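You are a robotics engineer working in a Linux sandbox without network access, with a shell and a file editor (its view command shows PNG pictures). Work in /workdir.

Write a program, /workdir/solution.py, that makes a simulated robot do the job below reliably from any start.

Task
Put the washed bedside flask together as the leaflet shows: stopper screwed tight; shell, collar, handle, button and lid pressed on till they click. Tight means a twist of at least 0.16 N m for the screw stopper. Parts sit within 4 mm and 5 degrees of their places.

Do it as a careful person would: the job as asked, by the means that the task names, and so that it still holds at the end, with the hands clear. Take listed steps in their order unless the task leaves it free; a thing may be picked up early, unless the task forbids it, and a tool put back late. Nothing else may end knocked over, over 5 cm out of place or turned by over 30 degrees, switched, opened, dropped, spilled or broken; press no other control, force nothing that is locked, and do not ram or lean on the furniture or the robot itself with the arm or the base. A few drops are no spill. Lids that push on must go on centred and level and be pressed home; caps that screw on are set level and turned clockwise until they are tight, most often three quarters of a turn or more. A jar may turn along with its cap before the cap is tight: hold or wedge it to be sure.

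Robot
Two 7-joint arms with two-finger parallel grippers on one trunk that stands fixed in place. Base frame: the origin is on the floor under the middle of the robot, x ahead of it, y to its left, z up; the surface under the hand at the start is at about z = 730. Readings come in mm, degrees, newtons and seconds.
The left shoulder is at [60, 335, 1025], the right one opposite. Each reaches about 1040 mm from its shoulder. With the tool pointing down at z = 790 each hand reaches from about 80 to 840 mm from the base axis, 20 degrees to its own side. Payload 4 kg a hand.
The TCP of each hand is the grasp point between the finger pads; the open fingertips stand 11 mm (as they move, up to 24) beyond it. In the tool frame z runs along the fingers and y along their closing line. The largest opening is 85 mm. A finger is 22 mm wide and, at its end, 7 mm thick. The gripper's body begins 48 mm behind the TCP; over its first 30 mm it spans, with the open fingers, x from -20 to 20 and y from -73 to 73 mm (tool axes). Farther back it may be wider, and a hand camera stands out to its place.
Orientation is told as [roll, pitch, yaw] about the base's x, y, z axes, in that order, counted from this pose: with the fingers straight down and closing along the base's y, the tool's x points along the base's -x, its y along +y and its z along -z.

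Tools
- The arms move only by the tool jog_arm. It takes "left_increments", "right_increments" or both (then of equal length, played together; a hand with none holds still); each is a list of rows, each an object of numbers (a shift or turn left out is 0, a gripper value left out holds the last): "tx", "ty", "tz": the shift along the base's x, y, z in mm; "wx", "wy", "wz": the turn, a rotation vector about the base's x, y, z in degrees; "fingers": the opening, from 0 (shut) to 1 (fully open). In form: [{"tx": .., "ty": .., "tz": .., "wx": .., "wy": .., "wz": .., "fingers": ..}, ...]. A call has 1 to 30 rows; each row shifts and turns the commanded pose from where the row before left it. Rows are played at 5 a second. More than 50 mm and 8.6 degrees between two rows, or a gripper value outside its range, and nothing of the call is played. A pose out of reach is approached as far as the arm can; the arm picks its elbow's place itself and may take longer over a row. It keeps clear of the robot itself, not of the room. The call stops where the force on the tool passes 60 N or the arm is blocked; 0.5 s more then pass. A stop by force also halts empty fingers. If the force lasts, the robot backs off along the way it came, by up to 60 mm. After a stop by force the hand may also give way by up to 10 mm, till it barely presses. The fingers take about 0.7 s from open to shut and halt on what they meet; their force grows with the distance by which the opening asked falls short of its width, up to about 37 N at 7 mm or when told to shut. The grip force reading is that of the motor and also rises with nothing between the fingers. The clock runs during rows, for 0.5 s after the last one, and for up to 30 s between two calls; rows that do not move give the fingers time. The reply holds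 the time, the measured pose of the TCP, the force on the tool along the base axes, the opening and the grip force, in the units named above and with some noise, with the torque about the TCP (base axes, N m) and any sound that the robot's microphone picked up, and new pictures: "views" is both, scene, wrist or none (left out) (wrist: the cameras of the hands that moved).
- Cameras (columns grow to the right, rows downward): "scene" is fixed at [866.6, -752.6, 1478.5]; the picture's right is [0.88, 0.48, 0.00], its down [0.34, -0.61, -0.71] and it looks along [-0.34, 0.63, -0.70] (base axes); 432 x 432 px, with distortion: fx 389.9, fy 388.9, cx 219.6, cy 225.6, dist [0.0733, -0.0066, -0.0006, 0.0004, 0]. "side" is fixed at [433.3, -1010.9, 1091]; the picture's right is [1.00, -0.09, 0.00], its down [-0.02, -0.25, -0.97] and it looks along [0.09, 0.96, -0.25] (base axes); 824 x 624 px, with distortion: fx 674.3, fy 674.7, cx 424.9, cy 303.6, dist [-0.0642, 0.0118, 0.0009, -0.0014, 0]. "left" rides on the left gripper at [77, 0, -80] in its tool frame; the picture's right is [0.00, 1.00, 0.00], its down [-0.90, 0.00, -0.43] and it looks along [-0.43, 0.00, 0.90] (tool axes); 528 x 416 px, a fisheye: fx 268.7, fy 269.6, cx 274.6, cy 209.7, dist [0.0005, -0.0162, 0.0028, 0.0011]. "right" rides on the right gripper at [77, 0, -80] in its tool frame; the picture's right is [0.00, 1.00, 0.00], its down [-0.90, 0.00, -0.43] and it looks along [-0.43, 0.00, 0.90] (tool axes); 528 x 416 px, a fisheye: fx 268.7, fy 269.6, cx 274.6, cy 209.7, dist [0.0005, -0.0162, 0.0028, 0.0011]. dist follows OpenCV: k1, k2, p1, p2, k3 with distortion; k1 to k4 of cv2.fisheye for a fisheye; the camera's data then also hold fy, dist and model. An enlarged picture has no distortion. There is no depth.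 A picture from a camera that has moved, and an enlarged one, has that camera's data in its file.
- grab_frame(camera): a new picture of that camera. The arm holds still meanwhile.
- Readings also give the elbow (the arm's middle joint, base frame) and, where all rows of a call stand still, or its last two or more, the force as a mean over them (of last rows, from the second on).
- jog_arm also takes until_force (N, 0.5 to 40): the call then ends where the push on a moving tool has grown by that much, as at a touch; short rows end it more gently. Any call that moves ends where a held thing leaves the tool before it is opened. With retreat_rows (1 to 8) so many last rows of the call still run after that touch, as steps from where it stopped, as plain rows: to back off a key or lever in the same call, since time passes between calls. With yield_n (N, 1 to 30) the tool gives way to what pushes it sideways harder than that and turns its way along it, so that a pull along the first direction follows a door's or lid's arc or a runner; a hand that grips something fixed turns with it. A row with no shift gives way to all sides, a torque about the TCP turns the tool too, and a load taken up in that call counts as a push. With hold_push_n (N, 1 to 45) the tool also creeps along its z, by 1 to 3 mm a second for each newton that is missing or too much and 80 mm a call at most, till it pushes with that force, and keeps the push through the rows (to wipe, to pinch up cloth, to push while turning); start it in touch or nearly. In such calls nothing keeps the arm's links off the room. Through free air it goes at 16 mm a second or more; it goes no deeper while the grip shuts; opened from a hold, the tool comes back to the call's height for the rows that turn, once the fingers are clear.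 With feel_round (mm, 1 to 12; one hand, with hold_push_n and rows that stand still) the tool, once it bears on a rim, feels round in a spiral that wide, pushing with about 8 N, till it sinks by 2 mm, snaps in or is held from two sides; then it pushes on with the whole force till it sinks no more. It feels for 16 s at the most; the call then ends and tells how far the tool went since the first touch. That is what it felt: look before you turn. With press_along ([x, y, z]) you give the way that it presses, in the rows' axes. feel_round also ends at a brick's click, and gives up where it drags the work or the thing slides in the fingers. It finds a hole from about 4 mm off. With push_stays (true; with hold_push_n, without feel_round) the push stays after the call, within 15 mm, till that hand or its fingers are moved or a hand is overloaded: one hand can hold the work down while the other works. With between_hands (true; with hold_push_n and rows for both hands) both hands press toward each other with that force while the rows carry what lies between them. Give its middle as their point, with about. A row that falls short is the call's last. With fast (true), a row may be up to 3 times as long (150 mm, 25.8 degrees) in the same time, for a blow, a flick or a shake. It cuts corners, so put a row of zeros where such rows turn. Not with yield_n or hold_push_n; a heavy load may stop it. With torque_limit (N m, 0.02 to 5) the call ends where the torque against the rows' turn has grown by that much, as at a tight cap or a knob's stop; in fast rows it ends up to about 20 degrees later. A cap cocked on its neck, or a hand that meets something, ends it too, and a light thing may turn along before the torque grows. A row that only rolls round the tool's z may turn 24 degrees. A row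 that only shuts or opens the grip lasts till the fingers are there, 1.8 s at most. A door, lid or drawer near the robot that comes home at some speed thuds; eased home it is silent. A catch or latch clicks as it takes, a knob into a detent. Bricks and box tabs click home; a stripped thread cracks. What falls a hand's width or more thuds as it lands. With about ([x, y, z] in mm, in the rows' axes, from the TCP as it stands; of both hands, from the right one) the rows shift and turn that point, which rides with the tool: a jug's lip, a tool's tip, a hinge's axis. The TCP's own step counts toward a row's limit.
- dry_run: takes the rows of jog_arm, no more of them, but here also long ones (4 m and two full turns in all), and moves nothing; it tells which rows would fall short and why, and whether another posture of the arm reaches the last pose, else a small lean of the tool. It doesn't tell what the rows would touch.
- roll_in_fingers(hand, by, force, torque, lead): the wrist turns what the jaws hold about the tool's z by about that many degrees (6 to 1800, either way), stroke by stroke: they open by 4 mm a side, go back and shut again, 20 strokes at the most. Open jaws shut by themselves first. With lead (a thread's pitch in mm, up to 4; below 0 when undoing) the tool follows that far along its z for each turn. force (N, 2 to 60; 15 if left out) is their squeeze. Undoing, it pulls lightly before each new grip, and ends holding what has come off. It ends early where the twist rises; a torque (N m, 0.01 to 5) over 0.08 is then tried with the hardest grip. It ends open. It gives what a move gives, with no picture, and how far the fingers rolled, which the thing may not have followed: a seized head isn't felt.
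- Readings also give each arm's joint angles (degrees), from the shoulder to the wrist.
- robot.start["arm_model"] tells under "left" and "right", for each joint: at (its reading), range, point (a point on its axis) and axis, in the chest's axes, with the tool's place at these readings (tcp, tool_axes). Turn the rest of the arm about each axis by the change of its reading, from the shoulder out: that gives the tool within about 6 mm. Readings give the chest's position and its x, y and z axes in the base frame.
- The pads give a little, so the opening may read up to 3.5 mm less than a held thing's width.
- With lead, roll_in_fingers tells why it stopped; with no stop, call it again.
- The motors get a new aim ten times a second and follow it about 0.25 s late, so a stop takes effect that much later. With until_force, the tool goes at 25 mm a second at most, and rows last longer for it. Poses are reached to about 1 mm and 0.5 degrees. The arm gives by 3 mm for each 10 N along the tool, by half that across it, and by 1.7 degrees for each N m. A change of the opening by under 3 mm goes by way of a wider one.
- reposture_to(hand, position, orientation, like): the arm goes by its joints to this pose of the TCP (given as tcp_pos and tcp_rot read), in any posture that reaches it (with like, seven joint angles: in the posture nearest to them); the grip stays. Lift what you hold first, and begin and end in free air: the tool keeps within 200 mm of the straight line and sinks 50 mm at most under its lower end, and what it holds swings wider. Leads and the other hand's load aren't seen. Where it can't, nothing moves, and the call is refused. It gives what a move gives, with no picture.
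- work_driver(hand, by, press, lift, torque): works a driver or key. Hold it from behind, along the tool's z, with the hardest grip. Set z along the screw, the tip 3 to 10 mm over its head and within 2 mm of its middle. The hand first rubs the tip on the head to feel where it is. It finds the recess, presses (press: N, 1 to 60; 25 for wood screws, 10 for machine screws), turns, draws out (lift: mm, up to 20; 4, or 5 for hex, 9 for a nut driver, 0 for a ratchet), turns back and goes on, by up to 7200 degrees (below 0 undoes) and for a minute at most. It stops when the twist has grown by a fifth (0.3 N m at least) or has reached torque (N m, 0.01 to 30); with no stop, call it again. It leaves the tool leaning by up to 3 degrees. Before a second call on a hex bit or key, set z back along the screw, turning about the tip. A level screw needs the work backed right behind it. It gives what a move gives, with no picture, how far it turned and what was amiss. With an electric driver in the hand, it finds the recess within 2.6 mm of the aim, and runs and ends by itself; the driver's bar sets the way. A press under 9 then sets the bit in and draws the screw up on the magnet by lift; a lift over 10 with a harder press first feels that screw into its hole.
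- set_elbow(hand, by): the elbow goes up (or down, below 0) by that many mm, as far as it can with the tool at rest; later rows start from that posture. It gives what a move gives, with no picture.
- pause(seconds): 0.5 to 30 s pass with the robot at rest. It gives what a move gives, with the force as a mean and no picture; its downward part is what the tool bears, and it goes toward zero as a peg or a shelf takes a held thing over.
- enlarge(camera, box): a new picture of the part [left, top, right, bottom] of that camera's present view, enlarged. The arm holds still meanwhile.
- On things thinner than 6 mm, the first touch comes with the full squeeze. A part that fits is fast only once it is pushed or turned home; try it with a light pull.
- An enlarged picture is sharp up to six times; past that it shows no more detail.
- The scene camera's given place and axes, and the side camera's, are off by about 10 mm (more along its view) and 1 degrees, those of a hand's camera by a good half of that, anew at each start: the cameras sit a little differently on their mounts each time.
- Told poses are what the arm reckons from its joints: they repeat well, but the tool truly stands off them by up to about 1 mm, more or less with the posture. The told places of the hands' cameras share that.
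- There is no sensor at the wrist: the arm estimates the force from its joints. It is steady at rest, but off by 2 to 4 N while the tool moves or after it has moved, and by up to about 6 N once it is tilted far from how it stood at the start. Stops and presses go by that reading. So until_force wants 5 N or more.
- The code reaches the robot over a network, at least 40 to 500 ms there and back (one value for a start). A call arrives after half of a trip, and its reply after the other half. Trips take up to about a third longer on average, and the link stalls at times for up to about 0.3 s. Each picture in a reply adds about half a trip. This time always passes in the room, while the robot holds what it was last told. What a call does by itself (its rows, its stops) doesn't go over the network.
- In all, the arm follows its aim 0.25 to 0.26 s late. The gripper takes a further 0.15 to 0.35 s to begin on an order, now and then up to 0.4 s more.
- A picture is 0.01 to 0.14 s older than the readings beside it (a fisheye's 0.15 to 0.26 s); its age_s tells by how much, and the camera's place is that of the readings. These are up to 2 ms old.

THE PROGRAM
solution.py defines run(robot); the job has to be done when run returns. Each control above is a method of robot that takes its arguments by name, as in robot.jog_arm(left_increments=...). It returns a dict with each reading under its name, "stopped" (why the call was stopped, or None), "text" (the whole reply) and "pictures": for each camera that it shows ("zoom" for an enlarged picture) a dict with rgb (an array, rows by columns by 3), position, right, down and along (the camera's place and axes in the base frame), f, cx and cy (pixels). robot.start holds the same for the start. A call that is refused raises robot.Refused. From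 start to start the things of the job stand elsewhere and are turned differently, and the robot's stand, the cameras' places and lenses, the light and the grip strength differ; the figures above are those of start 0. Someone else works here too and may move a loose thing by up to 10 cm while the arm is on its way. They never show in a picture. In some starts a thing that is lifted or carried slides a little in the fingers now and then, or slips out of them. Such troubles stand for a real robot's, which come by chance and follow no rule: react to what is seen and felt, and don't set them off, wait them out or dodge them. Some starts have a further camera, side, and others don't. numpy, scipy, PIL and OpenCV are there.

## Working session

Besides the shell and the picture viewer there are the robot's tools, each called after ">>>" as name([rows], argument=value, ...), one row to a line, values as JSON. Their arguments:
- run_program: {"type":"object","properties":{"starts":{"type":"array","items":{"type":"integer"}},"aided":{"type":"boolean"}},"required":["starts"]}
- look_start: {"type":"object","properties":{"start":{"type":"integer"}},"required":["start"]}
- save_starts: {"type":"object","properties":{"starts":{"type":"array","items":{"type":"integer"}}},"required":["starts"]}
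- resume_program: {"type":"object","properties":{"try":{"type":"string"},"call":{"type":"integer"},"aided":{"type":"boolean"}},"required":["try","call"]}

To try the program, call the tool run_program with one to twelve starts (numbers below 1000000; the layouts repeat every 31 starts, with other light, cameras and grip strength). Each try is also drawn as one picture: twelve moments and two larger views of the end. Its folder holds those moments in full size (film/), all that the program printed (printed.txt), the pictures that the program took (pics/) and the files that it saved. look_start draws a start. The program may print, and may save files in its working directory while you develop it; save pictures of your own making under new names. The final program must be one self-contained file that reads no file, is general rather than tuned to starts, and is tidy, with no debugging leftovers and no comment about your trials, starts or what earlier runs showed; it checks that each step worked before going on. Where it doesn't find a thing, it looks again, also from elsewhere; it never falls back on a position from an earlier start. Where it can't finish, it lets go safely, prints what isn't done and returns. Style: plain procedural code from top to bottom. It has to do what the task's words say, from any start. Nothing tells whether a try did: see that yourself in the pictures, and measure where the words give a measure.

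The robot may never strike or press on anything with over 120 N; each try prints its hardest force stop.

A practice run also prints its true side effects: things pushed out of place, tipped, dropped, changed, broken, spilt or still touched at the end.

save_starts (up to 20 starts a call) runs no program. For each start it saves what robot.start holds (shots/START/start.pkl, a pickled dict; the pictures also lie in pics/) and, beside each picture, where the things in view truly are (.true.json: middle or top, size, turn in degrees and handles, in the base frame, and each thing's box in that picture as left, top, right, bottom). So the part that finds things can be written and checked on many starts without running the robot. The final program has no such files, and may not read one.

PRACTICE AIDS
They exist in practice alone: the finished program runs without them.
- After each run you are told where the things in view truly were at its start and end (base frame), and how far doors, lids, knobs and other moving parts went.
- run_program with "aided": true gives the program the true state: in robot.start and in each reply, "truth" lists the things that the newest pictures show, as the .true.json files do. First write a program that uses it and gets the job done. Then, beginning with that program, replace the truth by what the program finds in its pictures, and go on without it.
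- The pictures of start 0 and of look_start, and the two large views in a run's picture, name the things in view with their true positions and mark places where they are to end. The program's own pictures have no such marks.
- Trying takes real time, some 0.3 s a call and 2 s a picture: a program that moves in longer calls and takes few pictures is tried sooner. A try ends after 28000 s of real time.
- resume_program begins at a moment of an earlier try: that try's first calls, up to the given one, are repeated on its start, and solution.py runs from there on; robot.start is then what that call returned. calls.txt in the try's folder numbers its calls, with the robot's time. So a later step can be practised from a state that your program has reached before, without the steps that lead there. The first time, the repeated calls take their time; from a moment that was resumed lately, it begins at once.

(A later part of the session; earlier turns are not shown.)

View /workdir/runs/041_start136/film.png

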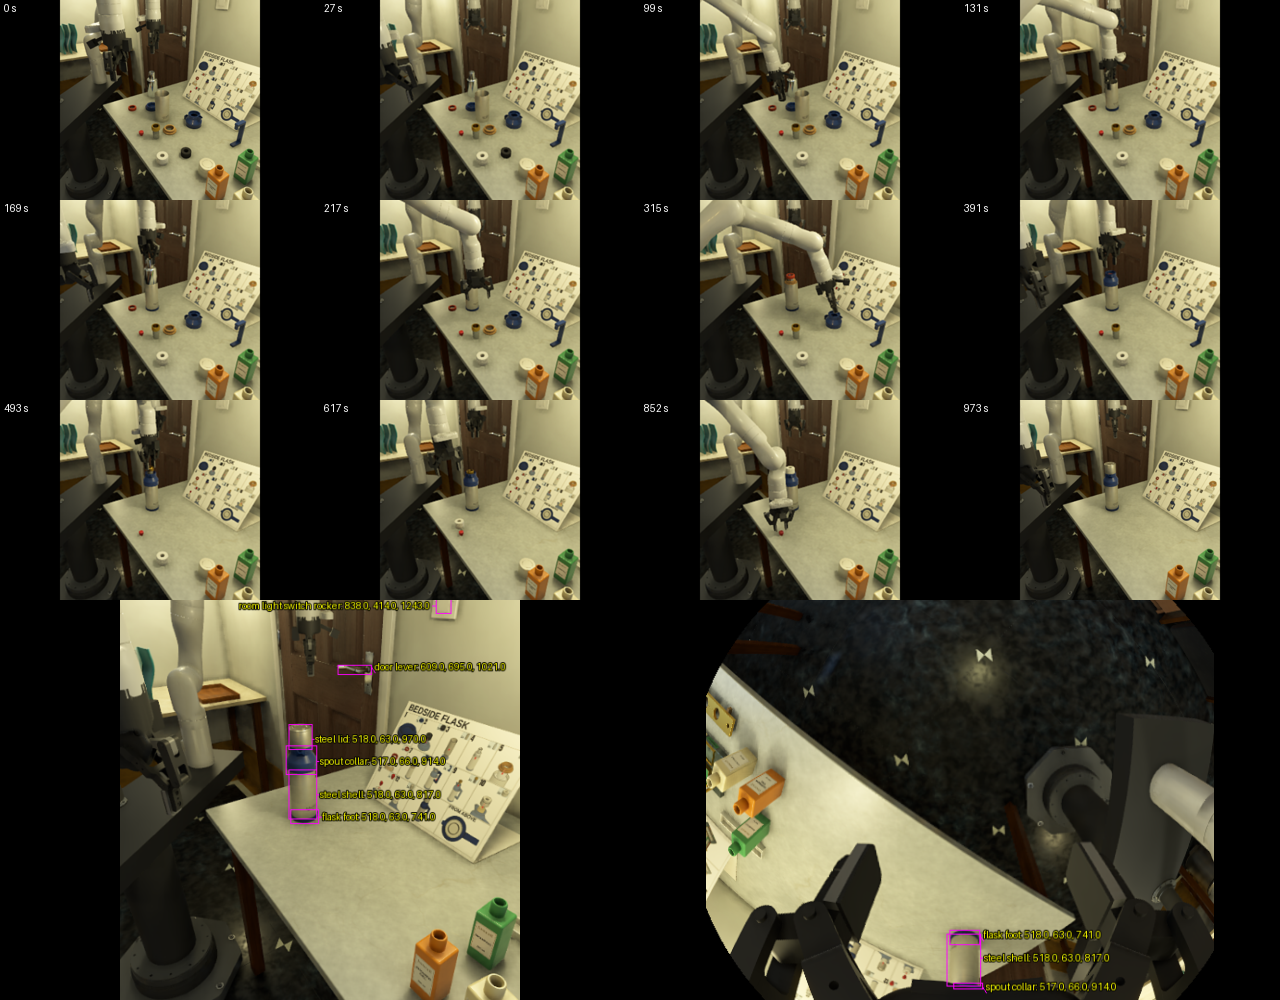

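>>> run_program(starts=[139,140,141,142,143,145,146,147,148,149,175])

```text
start 139: the program ran to its end; ended at 658 s after 331 calls; force stops 0; side effects: none; picture: runs/042_start139/film.png
truly, at the start (base frame, mm): flask foot middle [601.0, -170.0, 741.0], turned -147.0 degrees; rubber cushion middle [424.0, 174.0, 742.0], turned -118.0 degrees; glass liner middle [490.0, -100.0, 811.0], turned -14.0 degrees; cork spacer middle [374.0, 32.0, 740.0], turned 31.0 degrees; neck seal middle [537.0, 132.0, 737.0], turned 32.0 degrees; tea strainer middle [565.0, 53.0, 764.0], turned 147.0 degrees; steel shell middle [501.0, 234.0, 805.0], turned 142.0 degrees; spout collar middle [676.0, -13.0, 762.0], turned 132.0 degrees; flask handle middle [755.0, 46.0, 788.0], turned -89.0 degrees; screw stopper middle [478.0, 78.0, 747.0], turned -137.0 degrees; pour button middle [774.0, -166.0, 741.0], turned -107.0 degrees; steel lid middle [782.0, -348.0, 753.0], turned -56.0 degrees
truly, at the end (base frame, mm): flask foot middle [602.0, -172.0, 741.0], turned -148.0 degrees; rubber cushion middle [603.0, -171.0, 754.0], turned -74.0 degrees; glass liner middle [602.0, -172.0, 847.0], turned -29.0 degrees; cork spacer middle [602.0, -171.0, 897.0], turned 0.0 degrees; neck seal middle [602.0, -172.0, 925.0], turned 0.0 degrees; tea strainer middle [602.0, -171.0, 922.0], turned 131.0 degrees; steel shell middle [602.0, -172.0, 817.0], turned 97.0 degrees; spout collar middle [600.0, -175.0, 914.0], turned -121.0 degrees; flask handle middle [570.0, -226.0, 865.0], turned -121.0 degrees; screw stopper middle [602.0, -172.0, 955.0], turned 13.0 degrees; pour button middle [602.0, -172.0, 973.0], turned -107.0 degrees; steel lid middle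 [602.0, -172.0, 970.0], turned -41.0 degrees; door lever middle [609.0, 695.0, 1021.0], turned to -0.0 degrees (shut 0.0, open 40.0)
truly, parts that move: door lever turns from 0 (shut) to 40 (open) degrees: -0 at the start, -0 to -0 on the way, -0 at the end
The flask is put together.

start 140: the program ran to its end; ended at 729 s after 334 calls; force stops 0; side effects: none; picture: runs/042_start140/film.png
truly, at the start (base frame, mm): flask foot middle [625.0, 9.0, 741.0], turned -156.0 degrees; rubber cushion middle [388.0, -48.0, 742.0], turned -84.0 degrees; glass liner middle [563.0, 178.0, 811.0], turned 149.0 degrees; cork spacer middle [680.0, 97.0, 740.0], turned -46.0 degrees; neck seal middle [385.0, 125.0, 737.0], turned -36.0 degrees; tea strainer middle [445.0, -98.0, 764.0], turned 167.0 degrees; steel shell middle [487.0, 53.0, 805.0], turned 99.0 degrees; spout collar middle [850.0, -192.0, 762.0], turned -107.0 degrees; flask handle middle [595.0, -251.0, 788.0], turned -99.0 degrees; screw stopper middle [537.0, -133.0, 747.0], turned 127.0 degrees; pour button middle [520.0, -50.0, 741.0], turned -90.0 degrees; steel lid middle [649.0, -150.0, 753.0], turned 84.0 degrees; leaflet middle [847.0, 187.0, 863.0], turned -34.0 degrees; room light switch rocker middle [838.0, 414.0, 1243.0], turned to 7.0 degrees (shut -7.0, open 7.0)
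truly, at the end (base frame, mm): flask foot middle [601.0, -53.0, 741.0], turned -143.0 degrees; rubber cushion middle [601.0, -52.0, 754.0], turned -101.0 degrees; glass liner middle [602.0, -52.0, 847.0], turned 88.0 degrees; cork spacer middle [601.0, -53.0, 897.0], turned -62.0 degrees; neck seal middle [601.0, -52.0, 925.0], turned -68.0 degrees; tea strainer middle [601.0, -52.0, 922.0], turned 175.0 degrees; steel shell middle [601.0, -53.0, 817.0], turned 82.0 degrees; spout collar middle [601.0, -56.0, 914.0], turned -91.0 degrees; flask handle middle [599.0, -116.0, 865.0], turned -91.0 degrees; screw stopper middle [601.0, -53.0, 955.0], turned -39.0 degrees; pour button middle [601.0, -53.0, 973.0], turned -90.0 degrees; steel lid middle [601.0, -53.0, 970.0], turned 69.0 degrees; door lever middle [609.0, 695.0, 1021.0], turned to -0.0 degrees (shut 0.0, open 40.0); room light switch rocker middle [838.0, 414.0, 1243.0], turned to 7.0 degrees (shut -7.0, open 7.0)
truly, parts that move: room light switch rocker turns from -7 (shut) to 7 (open) degrees: 7 at the start, 7 to 7 on the way, 7 at the end; door lever turns from 0 (shut) to 40 (open) degrees: -0 at the start, -0 to -0 on the way, -0 at the end
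The flask is put together.

start 141: the program ran to its end; ended at 641 s after 297 calls; force stops 0; side effects: none; picture: runs/042_start141/film.png
truly, at the start (base frame, mm): flask foot middle [713.0, -58.0, 741.0], turned -91.0 degrees; rubber cushion middle [553.0, -70.0, 742.0], turned -130.0 degrees; glass liner middle [655.0, 150.0, 811.0], turned 151.0 degrees; cork spacer middle [442.0, -7.0, 740.0], turned -88.0 degrees; neck seal middle [497.0, 123.0, 737.0], turned 67.0 degrees; tea strainer middle [837.0, -317.0, 764.0], turned -165.0 degrees; steel shell middle [597.0, 242.0, 805.0], turned 65.0 degrees; spout collar middle [865.0, -11.0, 762.0], turned 48.0 degrees; flask handle middle [592.0, 72.0, 788.0], turned -152.0 degrees; screw stopper middle [366.0, 47.0, 747.0], turned 41.0 degrees; pour button middle [509.0, -130.0, 741.0], turned 94.0 degrees; steel lid middle [805.0, -185.0, 753.0], turned 27.0 degrees; leaflet middle [835.0, 289.0, 863.0], turned -52.0 degrees; door lever middle [644.0, 731.0, 1021.0], turned to -0.0 degrees (shut 0.0, open 40.0); room light switch rocker middle [874.0, 449.0, 1243.0], turned to 7.0 degrees (shut -7.0, open 7.0)
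truly, at the end (base frame, mm): flask foot middle [598.0, -161.0, 741.0], turned -93.0 degrees; rubber cushion middle [598.0, -161.0, 754.0], turned -147.0 degrees; glass liner middle [599.0, -161.0, 847.0], turned 119.0 degrees; cork spacer middle [599.0, -161.0, 897.0], turned -120.0 degrees; neck seal middle [599.0, -161.0, 925.0], turned 36.0 degrees; tea strainer middle [598.0, -161.0, 922.0], turned -150.0 degrees; steel shell middle [598.0, -161.0, 817.0], turned 34.0 degrees; spout collar middle [599.0, -164.0, 914.0], turned -76.0 degrees; flask handle middle [613.0, -222.0, 865.0], turned -77.0 degrees; screw stopper middle [598.0, -161.0, 955.0], turned -169.0 degrees; pour button middle [598.0, -161.0, 973.0], turned 79.0 degrees; steel lid middle [598.0, -161.0, 971.0], turned 42.0 degrees; door lever middle [644.0, 731.0, 1021.0], turned to -0.0 degrees (shut 0.0, open 40.0)
truly, parts that move: door lever turns from 0 (shut) to 40 (open) degrees: -0 at the start, -0 to -0 on the way, -0 at the end; room light switch rocker turns from -7 (shut) to 7 (open) degrees: 7 at the start, 7 to 7 on the way, 7 at the end
The flask is put together.

start 142: the program ran to its end; ended at 701 s after 344 calls; force stops 0; side effects: none; picture: runs/042_start142/film.png
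truly, at the start (base frame, mm): flask foot middle [561.0, -142.0, 741.0], turned 75.0 degrees; rubber cushion middle [314.0, -252.0, 742.0], turned -9.0 degrees; glass liner middle [502.0, 0.0, 811.0], turned -12.0 degrees; cork spacer middle [482.0, 123.0, 740.0], turned -6.0 degrees; neck seal middle [388.0, -56.0, 737.0], turned 68.0 degrees; tea strainer middle [356.0, 61.0, 764.0], turned 108.0 degrees; steel shell middle [670.0, 143.0, 805.0], turned 58.0 degrees; spout collar middle [511.0, -316.0, 762.0], turned 48.0 degrees; flask handle middle [335.0, -471.0, 788.0], turned 162.0 degrees; screw stopper middle [468.0, -172.0, 747.0], turned -14.0 degrees; pour button middle [278.0, -351.0, 741.0], turned -18.0 degrees; steel lid middle [370.0, -365.0, 753.0], turned 31.0 degrees; leaflet middle [781.0, -175.0, 863.0], turned -84.0 degrees; shampoo bottle middle [490.0, -555.0, 794.0], turned -85.0 degrees; shower gel bottle middle [360.0, -550.0, 794.0], turned -87.0 degrees; drip dish middle [585.0, -615.0, 739.0], turned -88.0 degrees
truly, at the end (base frame, mm): flask foot middle [562.0, -143.0, 741.0], turned 74.0 degrees; rubber cushion middle [562.0, -142.0, 754.0], turned 20.0 degrees; glass liner middle [562.0, -143.0, 847.0], turned -27.0 degrees; cork spacer middle [561.0, -143.0, 897.0], turned -36.0 degrees; neck seal middle [562.0, -143.0, 925.0], turned 52.0 degrees; tea strainer middle [561.0, -143.0, 922.0], turned 76.0 degrees; steel shell middle [562.0, -143.0, 817.0], turned 29.0 degrees; spout collar middle [563.0, -146.0, 914.0], turned -75.0 degrees; flask handle middle [578.0, -204.0, 865.0], turned -75.0 degrees; screw stopper middle [562.0, -143.0, 955.0], turned -179.0 degrees; pour button middle [562.0, -143.0, 973.0], turned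 11.0 degrees; steel lid middle [562.0, -143.0, 970.0], turned 61.0 degrees; shampoo bottle middle [490.0, -555.0, 794.0], turned -85.0 degrees; shower gel bottle middle [360.0, -550.0, 794.0], turned -87.0 degrees; conditioner bottle middle [365.0, -640.0, 794.0], turned -96.0 degrees; drip dish middle [585.0, -615.0, 739.0], turned -88.0 degrees
truly, parts that move: room light switch rocker turns from -7 (shut) to 7 (open) degrees: 7 at the start, 7 to 7 on the way, 7 at the end
The flask is put together.

start 143: the program ran to its end; ended at 751 s after 351 calls; force stops 0; side effects: none; picture: runs/042_start143/film.png
truly, at the start (base frame, mm): flask foot middle [470.0, -9.0, 741.0], turned -94.0 degrees; rubber cushion middle [459.0, 249.0, 742.0], turned -129.0 degrees; glass liner middle [609.0, 53.0, 811.0], turned -146.0 degrees; cork spacer middle [316.0, 41.0, 740.0], turned -16.0 degrees; neck seal middle [324.0, 243.0, 737.0], turned -63.0 degrees; tea strainer middle [404.0, 168.0, 764.0], turned -20.0 degrees; steel shell middle [564.0, 184.0, 805.0], turned -42.0 degrees; spout collar middle [585.0, -158.0, 762.0], turned -177.0 degrees; flask handle middle [470.0, -313.0, 788.0], turned -159.0 degrees; screw stopper middle [465.0, -187.0, 747.0], turned 111.0 degrees; pour button middle [301.0, 172.0, 741.0], turned -20.0 degrees; steel lid middle [382.0, -173.0, 753.0], turned 171.0 degrees; shower gel bottle middle [360.0, -450.0, 794.0], turned -87.0 degrees; shampoo bottle middle [490.0, -455.0, 794.0], turned -85.0 degrees
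truly, at the end (base frame, mm): flask foot middle [473.0, -12.0, 741.0], turned -94.0 degrees; rubber cushion middle [473.0, -11.0, 754.0], turned -158.0 degrees; glass liner middle [474.0, -12.0, 847.0], turned -161.0 degrees; cork spacer middle [473.0, -12.0, 897.0], turned -4.0 degrees; neck seal middle [473.0, -12.0, 925.0], turned -94.0 degrees; tea strainer middle [473.0, -12.0, 922.0], turned -36.0 degrees; steel shell middle [473.0, -12.0, 817.0], turned -72.0 degrees; spout collar middle [472.0, -15.0, 914.0], turned -105.0 degrees; flask handle middle [456.0, -73.0, 865.0], turned -105.0 degrees; screw stopper middle [473.0, -12.0, 955.0], turned -54.0 degrees; pour button middle [473.0, -12.0, 973.0], turned -39.0 degrees; steel lid middle [473.0, -12.0, 970.0], turned -174.0 degrees; shampoo bottle middle [490.0, -455.0, 794.0], turned -85.0 degrees; shower gel bottle middle [360.0, -450.0, 794.0], turned -87.0 degrees; conditioner bottle middle [365.0, -540.0, 794.0], turned -96.0 degrees; drip dish middle [585.0, -515.0, 739.0], turned -88.0 degrees
truly, parts that move: room light switch rocker turns from -7 (shut) to 7 (open) degrees: 7 at the start, 7 to 7 on the way, 7 at the end
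button: it is not where it was
The flask is put together.

start 145: the program ran to its end; ended at 670 s after 356 calls; force stops 0; side effects: none; picture: runs/042_start145/film.png
truly, at the start (base frame, mm): flask foot middle [541.0, -61.0, 741.0], turned 99.0 degrees; rubber cushion middle [662.0, -286.0, 742.0], turned -67.0 degrees; glass liner middle [599.0, 88.0, 811.0], turned -118.0 degrees; cork spacer middle [676.0, 26.0, 740.0], turned -152.0 degrees; neck seal middle [385.0, -49.0, 737.0], turned 19.0 degrees; tea strainer middle [492.0, 83.0, 764.0], turned -61.0 degrees; steel shell middle [473.0, 194.0, 805.0], turned 75.0 degrees; spout collar middle [818.0, -57.0, 762.0], turned 138.0 degrees; flask handle middle [673.0, -92.0, 788.0], turned 47.0 degrees; screw stopper middle [587.0, -216.0, 747.0], turned -32.0 degrees; pour button middle [672.0, -166.0, 741.0], turned -34.0 degrees; steel lid middle [748.0, -250.0, 753.0], turned 112.0 degrees
truly, at the end (base frame, mm): flask foot middle [543.0, -63.0, 741.0], turned 98.0 degrees; rubber cushion middle [543.0, -64.0, 754.0], turned -64.0 degrees; glass liner middle [543.0, -64.0, 847.0], turned -179.0 degrees; cork spacer middle [543.0, -64.0, 897.0], turned -168.0 degrees; neck seal middle [543.0, -64.0, 925.0], turned 34.0 degrees; tea strainer middle [543.0, -64.0, 922.0], turned -76.0 degrees; steel shell middle [543.0, -63.0, 817.0], turned 60.0 degrees; spout collar middle [541.0, -66.0, 914.0], turned -121.0 degrees; flask handle middle [511.0, -117.0, 865.0], turned -121.0 degrees; screw stopper middle [543.0, -63.0, 955.0], turned 162.0 degrees; pour button middle [543.0, -63.0, 973.0], turned -20.0 degrees; steel lid middle [543.0, -63.0, 970.0], turned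 127.0 degrees; door lever middle [609.0, 695.0, 1021.0], turned to -0.0 degrees (shut 0.0, open 40.0)
truly, parts that move: door lever turns from 0 (shut) to 40 (open) degrees: -0 at the start, -0 to -0 on the way, -0 at the end
cushion: stopped in row 10 (right hand): the held thing left the tool; the commanded pose is now the measured one
The flask is put together.

start 146: the program ran to its end; ended at 884 s after 382 calls; force stops 0; side effects: none; picture: runs/042_start146/film.png
truly, at the start (base frame, mm): flask foot middle [615.0, 97.0, 741.0], turned 128.0 degrees; rubber cushion middle [612.0, -98.0, 742.0], turned 51.0 degrees; glass liner middle [716.0, -153.0, 811.0], turned -62.0 degrees; cork spacer middle [467.0, -9.0, 740.0], turned -29.0 degrees; neck seal middle [674.0, -21.0, 737.0], turned 85.0 degrees; tea strainer middle [633.0, -206.0, 764.0], turned 13.0 degrees; steel shell middle [492.0, 125.0, 805.0], turned -138.0 degrees; spout collar middle [897.0, -136.0, 762.0], turned 46.0 degrees; flask handle middle [746.0, -231.0, 788.0], turned -129.0 degrees; screw stopper middle [515.0, -159.0, 747.0], turned -47.0 degrees; pour button middle [557.0, -232.0, 741.0], turned 118.0 degrees; steel lid middle [655.0, -344.0, 753.0], turned -121.0 degrees; leaflet middle [791.0, 189.0, 863.0], turned -49.0 degrees; door lever middle [609.0, 625.0, 1021.0], turned to -0.0 degrees (shut 0.0, open 40.0); room light switch rocker middle [838.0, 343.0, 1243.0], turned to 7.0 degrees (shut -7.0, open 7.0)
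truly, at the end (base frame, mm): flask foot middle [616.0, 101.0, 741.0], turned 128.0 degrees; rubber cushion middle [616.0, 102.0, 754.0], turned 111.0 degrees; glass liner middle [616.0, 102.0, 847.0], turned -62.0 degrees; cork spacer middle [616.0, 101.0, 897.0], turned -15.0 degrees; neck seal middle [616.0, 102.0, 925.0], turned 85.0 degrees; tea strainer middle [616.0, 102.0, 922.0], turned 88.0 degrees; steel shell middle [616.0, 101.0, 817.0], turned -138.0 degrees; spout collar middle [612.0, 103.0, 914.0], turned 150.0 degrees; flask handle middle [561.0, 133.0, 865.0], turned 150.0 degrees; screw stopper middle [616.0, 101.0, 955.0], turned 163.0 degrees; pour button middle [616.0, 101.0, 973.0], turned 178.0 degrees; steel lid middle [615.0, 102.0, 971.0], turned -61.0 degrees; door lever middle [609.0, 625.0, 1021.0], turned to -0.0 degrees (shut 0.0, open 40.0); door middle [404.0, 829.0, 999.0], turned to 0.0 degrees (shut 0.0, open 100.0); room light switch rocker middle [838.0, 343.0, 1243.0], turned to 7.0 degrees (shut -7.0, open 7.0)
truly, parts that move: door lever turns from 0 (shut) to 40 (open) degrees: -0 at the start, -0 to -0 on the way, -0 at the end; room light switch rocker turns from -7 (shut) to 7 (open) degrees: 7 at the start, 7 to 7 on the way, 7 at the end; door turns from 0 (shut) to 100 (open) degrees: 0 at the start, 0 to 0 on the way, 0 at the end
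The flask is put together.

start 147: the program ran to its end; ended at 674 s after 351 calls; force stops 0; side effects: none; picture: runs/042_start147/film.png
truly, at the start (base frame, mm): flask foot middle [558.0, -53.0, 741.0], turned 143.0 degrees; rubber cushion middle [620.0, -203.0, 742.0], turned 157.0 degrees; glass liner middle [721.0, 56.0, 811.0], turned 110.0 degrees; cork spacer middle [458.0, 25.0, 740.0], turned -48.0 degrees; neck seal middle [409.0, 159.0, 737.0], turned 25.0 degrees; tea strainer middle [608.0, -286.0, 764.0], turned -54.0 degrees; steel shell middle [538.0, 153.0, 805.0], turned 134.0 degrees; spout collar middle [834.0, -159.0, 762.0], turned 49.0 degrees; flask handle middle [749.0, -92.0, 788.0], turned -144.0 degrees; screw stopper middle [514.0, -173.0, 747.0], turned 67.0 degrees; pour button middle [434.0, -59.0, 741.0], turned 141.0 degrees; steel lid middle [786.0, -279.0, 753.0], turned -108.0 degrees; leaflet middle [850.0, 183.0, 863.0], turned -38.0 degrees
truly, at the end (base frame, mm): flask foot middle [557.0, -52.0, 741.0], turned 142.0 degrees; rubber cushion middle [557.0, -53.0, 754.0], turned 171.0 degrees; glass liner middle [557.0, -53.0, 847.0], turned 94.0 degrees; cork spacer middle [557.0, -52.0, 897.0], turned -48.0 degrees; neck seal middle [557.0, -53.0, 925.0], turned -6.0 degrees; tea strainer middle [557.0, -52.0, 922.0], turned -24.0 degrees; steel shell middle [557.0, -52.0, 817.0], turned 118.0 degrees; spout collar middle [555.0, -49.0, 914.0], turned 120.0 degrees; flask handle middle [526.0, 2.0, 865.0], turned 120.0 degrees; screw stopper middle [557.0, -52.0, 955.0], turned -98.0 degrees; pour button middle [557.0, -52.0, 973.0], turned 140.0 degrees; steel lid middle [557.0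, -52.0, 970.0], turned -78.0 degrees; door lever middle [609.0, 695.0, 1021.0], turned to -0.0 degrees (shut 0.0, open 40.0); room light switch rocker middle [838.0, 414.0, 1243.0], turned to 7.0 degrees (shut -7.0, open 7.0)
truly, parts that move: room light switch rocker turns from -7 (shut) to 7 (open) degrees: 7 at the start, 7 to 7 on the way, 7 at the end; door lever turns from 0 (shut) to 40 (open) degrees: -0 at the start, -0 to -0 on the way, -0 at the end
button: it is not where it was
The flask is put together.

start 148: the program ran to its end; ended at 794 s after 341 calls; force stops 0; side effects: none; picture: runs/042_start148/film.png
truly, at the start (base frame, mm): flask foot middle [296.0, 62.0, 741.0], turned 166.0 degrees; rubber cushion middle [343.0, -217.0, 742.0], turned 125.0 degrees; glass liner middle [416.0, 94.0, 811.0], turned -37.0 degrees; cork spacer middle [468.0, 226.0, 740.0], turned -94.0 degrees; neck seal middle [388.0, 296.0, 737.0], turned -108.0 degrees; tea strainer middle [393.0, -323.0, 764.0], turned 139.0 degrees; steel shell middle [525.0, 82.0, 805.0], turned 174.0 degrees; spout collar middle [496.0, -77.0, 762.0], turned -66.0 degrees; flask handle middle [310.0, -92.0, 788.0], turned 69.0 degrees; screw stopper middle [436.0, -190.0, 747.0], turned -160.0 degrees; pour button middle [362.0, -43.0, 741.0], turned -129.0 degrees; steel lid middle [527.0, -203.0, 753.0], turned -123.0 degrees; leaflet middle [744.0, 65.0, 863.0], turned -91.0 degrees; shampoo bottle middle [490.0, -455.0, 794.0], turned -85.0 degrees; shower gel bottle middle [360.0, -450.0, 794.0], turned -87.0 degrees; drip dish middle [585.0, -515.0, 739.0], turned -88.0 degrees
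truly, at the end (base frame, mm): flask foot middle [400.0, -116.0, 741.0], turned 178.0 degrees; rubber cushion middle [400.0, -117.0, 754.0], turned 18.0 degrees; glass liner middle [399.0, -116.0, 847.0], turned -54.0 degrees; cork spacer middle [399.0, -117.0, 897.0], turned -126.0 degrees; neck seal middle [399.0, -116.0, 925.0], turned -141.0 degrees; tea strainer middle [400.0, -116.0, 922.0], turned 178.0 degrees; steel shell middle [400.0, -116.0, 817.0], turned 143.0 degrees; spout collar middle [396.0, -118.0, 914.0], turned -152.0 degrees; flask handle middle [344.0, -146.0, 865.0], turned -152.0 degrees; screw stopper middle [400.0, -116.0, 955.0], turned 35.0 degrees; pour button middle [400.0, -116.0, 973.0], turned -114.0 degrees; steel lid middle [400.0, -116.0, 971.0], turned -108.0 degrees; shampoo bottle middle [490.0, -455.0, 794.0], turned -85.0 degrees; shower gel bottle middle [360.0, -450.0, 794.0], turned -87.0 degrees; conditioner bottle middle [365.0, -540.0, 794.0], turned -96.0 degrees; drip dish middle [585.0, -515.0, 739.0], turned -88.0 degrees
truly, parts that move: room light switch rocker turns from -7 (shut) to 7 (open) degrees: 7 at the start, 7 to 7 on the way, 7 at the end
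shell: it has slid in the fingers
The flask is put together.

start 149: the program ran to its end; ended at 680 s after 355 calls; force stops 0; side effects: none; picture: runs/042_start149/film.png
truly, at the start (base frame, mm): flask foot middle [583.0, -303.0, 741.0], turned 11.0 degrees; rubber cushion middle [407.0, 181.0, 742.0], turned 129.0 degrees; glass liner middle [557.0, 219.0, 811.0], turned -139.0 degrees; cork spacer middle [382.0, 271.0, 740.0], turned 26.0 degrees; neck seal middle [628.0, 50.0, 737.0], turned -57.0 degrees; tea strainer middle [642.0, -109.0, 764.0], turned -176.0 degrees; steel shell middle [648.0, 331.0, 805.0], turned 78.0 degrees; spout collar middle [541.0, -52.0, 762.0], turned 158.0 degrees; flask handle middle [463.0, -188.0, 788.0], turned -172.0 degrees; screw stopper middle [505.0, 90.0, 747.0], turned -114.0 degrees; pour button middle [436.0, -336.0, 741.0], turned 70.0 degrees; steel lid middle [379.0, -27.0, 753.0], turned -41.0 degrees; shampoo bottle middle [540.0, -405.0, 794.0], turned -85.0 degrees; shower gel bottle middle [410.0, -400.0, 794.0], turned -87.0 degrees; leaflet middle [837.0, 26.0, 863.0], turned -83.0 degrees; conditioner bottle middle [415.0, -490.0, 794.0], turned -96.0 degrees
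truly, at the end (base frame, mm): flask foot middle [401.0, 79.0, 741.0], turned 41.0 degrees; rubber cushion middle [401.0, 80.0, 754.0], turned 128.0 degrees; glass liner middle [401.0, 80.0, 847.0], turned -170.0 degrees; cork spacer middle [401.0, 79.0, 897.0], turned 11.0 degrees; neck seal middle [401.0, 79.0, 925.0], turned -74.0 degrees; tea strainer middle [401.0, 79.0, 922.0], turned -147.0 degrees; steel shell middle [401.0, 79.0, 817.0], turned 47.0 degrees; spout collar middle [402.0, 83.0, 914.0], turned 89.0 degrees; flask handle middle [402.0, 142.0, 865.0], turned 89.0 degrees; screw stopper middle [401.0, 79.0, 955.0], turned 65.0 degrees; pour button middle [401.0, 79.0, 973.0], turned 160.0 degrees; steel lid middle [401.0, 79.0, 970.0], turned -25.0 degrees; conditioner bottle middle [415.0, -490.0, 794.0], turned -96.0 degrees; shower gel bottle middle [410.0, -400.0, 794.0], turned -87.0 degrees; shampoo bottle middle [540.0, -405.0, 794.0], turned -85.0 degrees; drip dish middle [635.0, -465.0, 739.0], turned -88.0 degrees
seal: it is not where it was
The flask is put together.

start 175: the program ran to its end; ended at 737 s after 370 calls; force stops 0; side effects: none; picture: runs/042_start175/film.png
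truly, at the start (base frame, mm): flask foot middle [497.0, 271.0, 741.0], turned 49.0 degrees; rubber cushion middle [652.0, -119.0, 742.0], turned -94.0 degrees; glass liner middle [590.0, 199.0, 811.0], turned -92.0 degrees; cork spacer middle [731.0, 161.0, 740.0], turned -61.0 degrees; neck seal middle [457.0, -12.0, 737.0], turned -176.0 degrees; tea strainer middle [704.0, -59.0, 764.0], turned -40.0 degrees; steel shell middle [448.0, 134.0, 805.0], turned -145.0 degrees; spout collar middle [586.0, 36.0, 762.0], turned -38.0 degrees; flask handle middle [786.0, -104.0, 788.0], turned -180.0 degrees; screw stopper middle [551.0, -71.0, 747.0], turned -155.0 degrees; pour button middle [828.0, 33.0, 741.0], turned 160.0 degrees; steel lid middle [851.0, -218.0, 753.0], turned 142.0 degrees; door lever middle [644.0, 801.0, 1021.0], turned to -0.0 degrees (shut 0.0, open 40.0)
truly, at the end (base frame, mm): flask foot middle [494.0, 273.0, 741.0], turned 49.0 degrees; rubber cushion middle [495.0, 273.0, 754.0], turned -169.0 degrees; glass liner middle [495.0, 273.0, 847.0], turned -92.0 degrees; cork spacer middle [495.0, 273.0, 897.0], turned -46.0 degrees; neck seal middle [495.0, 273.0, 925.0], turned -155.0 degrees; tea strainer middle [495.0, 273.0, 922.0], turned -42.0 degrees; steel shell middle [494.0, 273.0, 817.0], turned -130.0 degrees; spout collar middle [494.0, 277.0, 914.0], turned 89.0 degrees; flask handle middle [495.0, 336.0, 865.0], turned 89.0 degrees; screw stopper middle [494.0, 273.0, 955.0], turned 55.0 degrees; pour button middle [494.0, 273.0, 973.0], turned 146.0 degrees; steel lid middle [494.0, 273.0, 970.0], turned -159.0 degrees; door lever middle [644.0, 801.0, 1021.0], turned to -0.0 degrees (shut 0.0, open 40.0)
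truly, parts that move: door lever turns from 0 (shut) to 40 (open) degrees: -0 at the start, -0 to -0 on the way, -0 at the end; room light switch rocker turns from -7 (shut) to 7 (open) degrees: 7 at the start, 7 to 7 on the way, 7 at the end
The flask is put together.
```

```bash
cd /workdir; cmp solution.py solution_041.py
```

```text
(no output)
```

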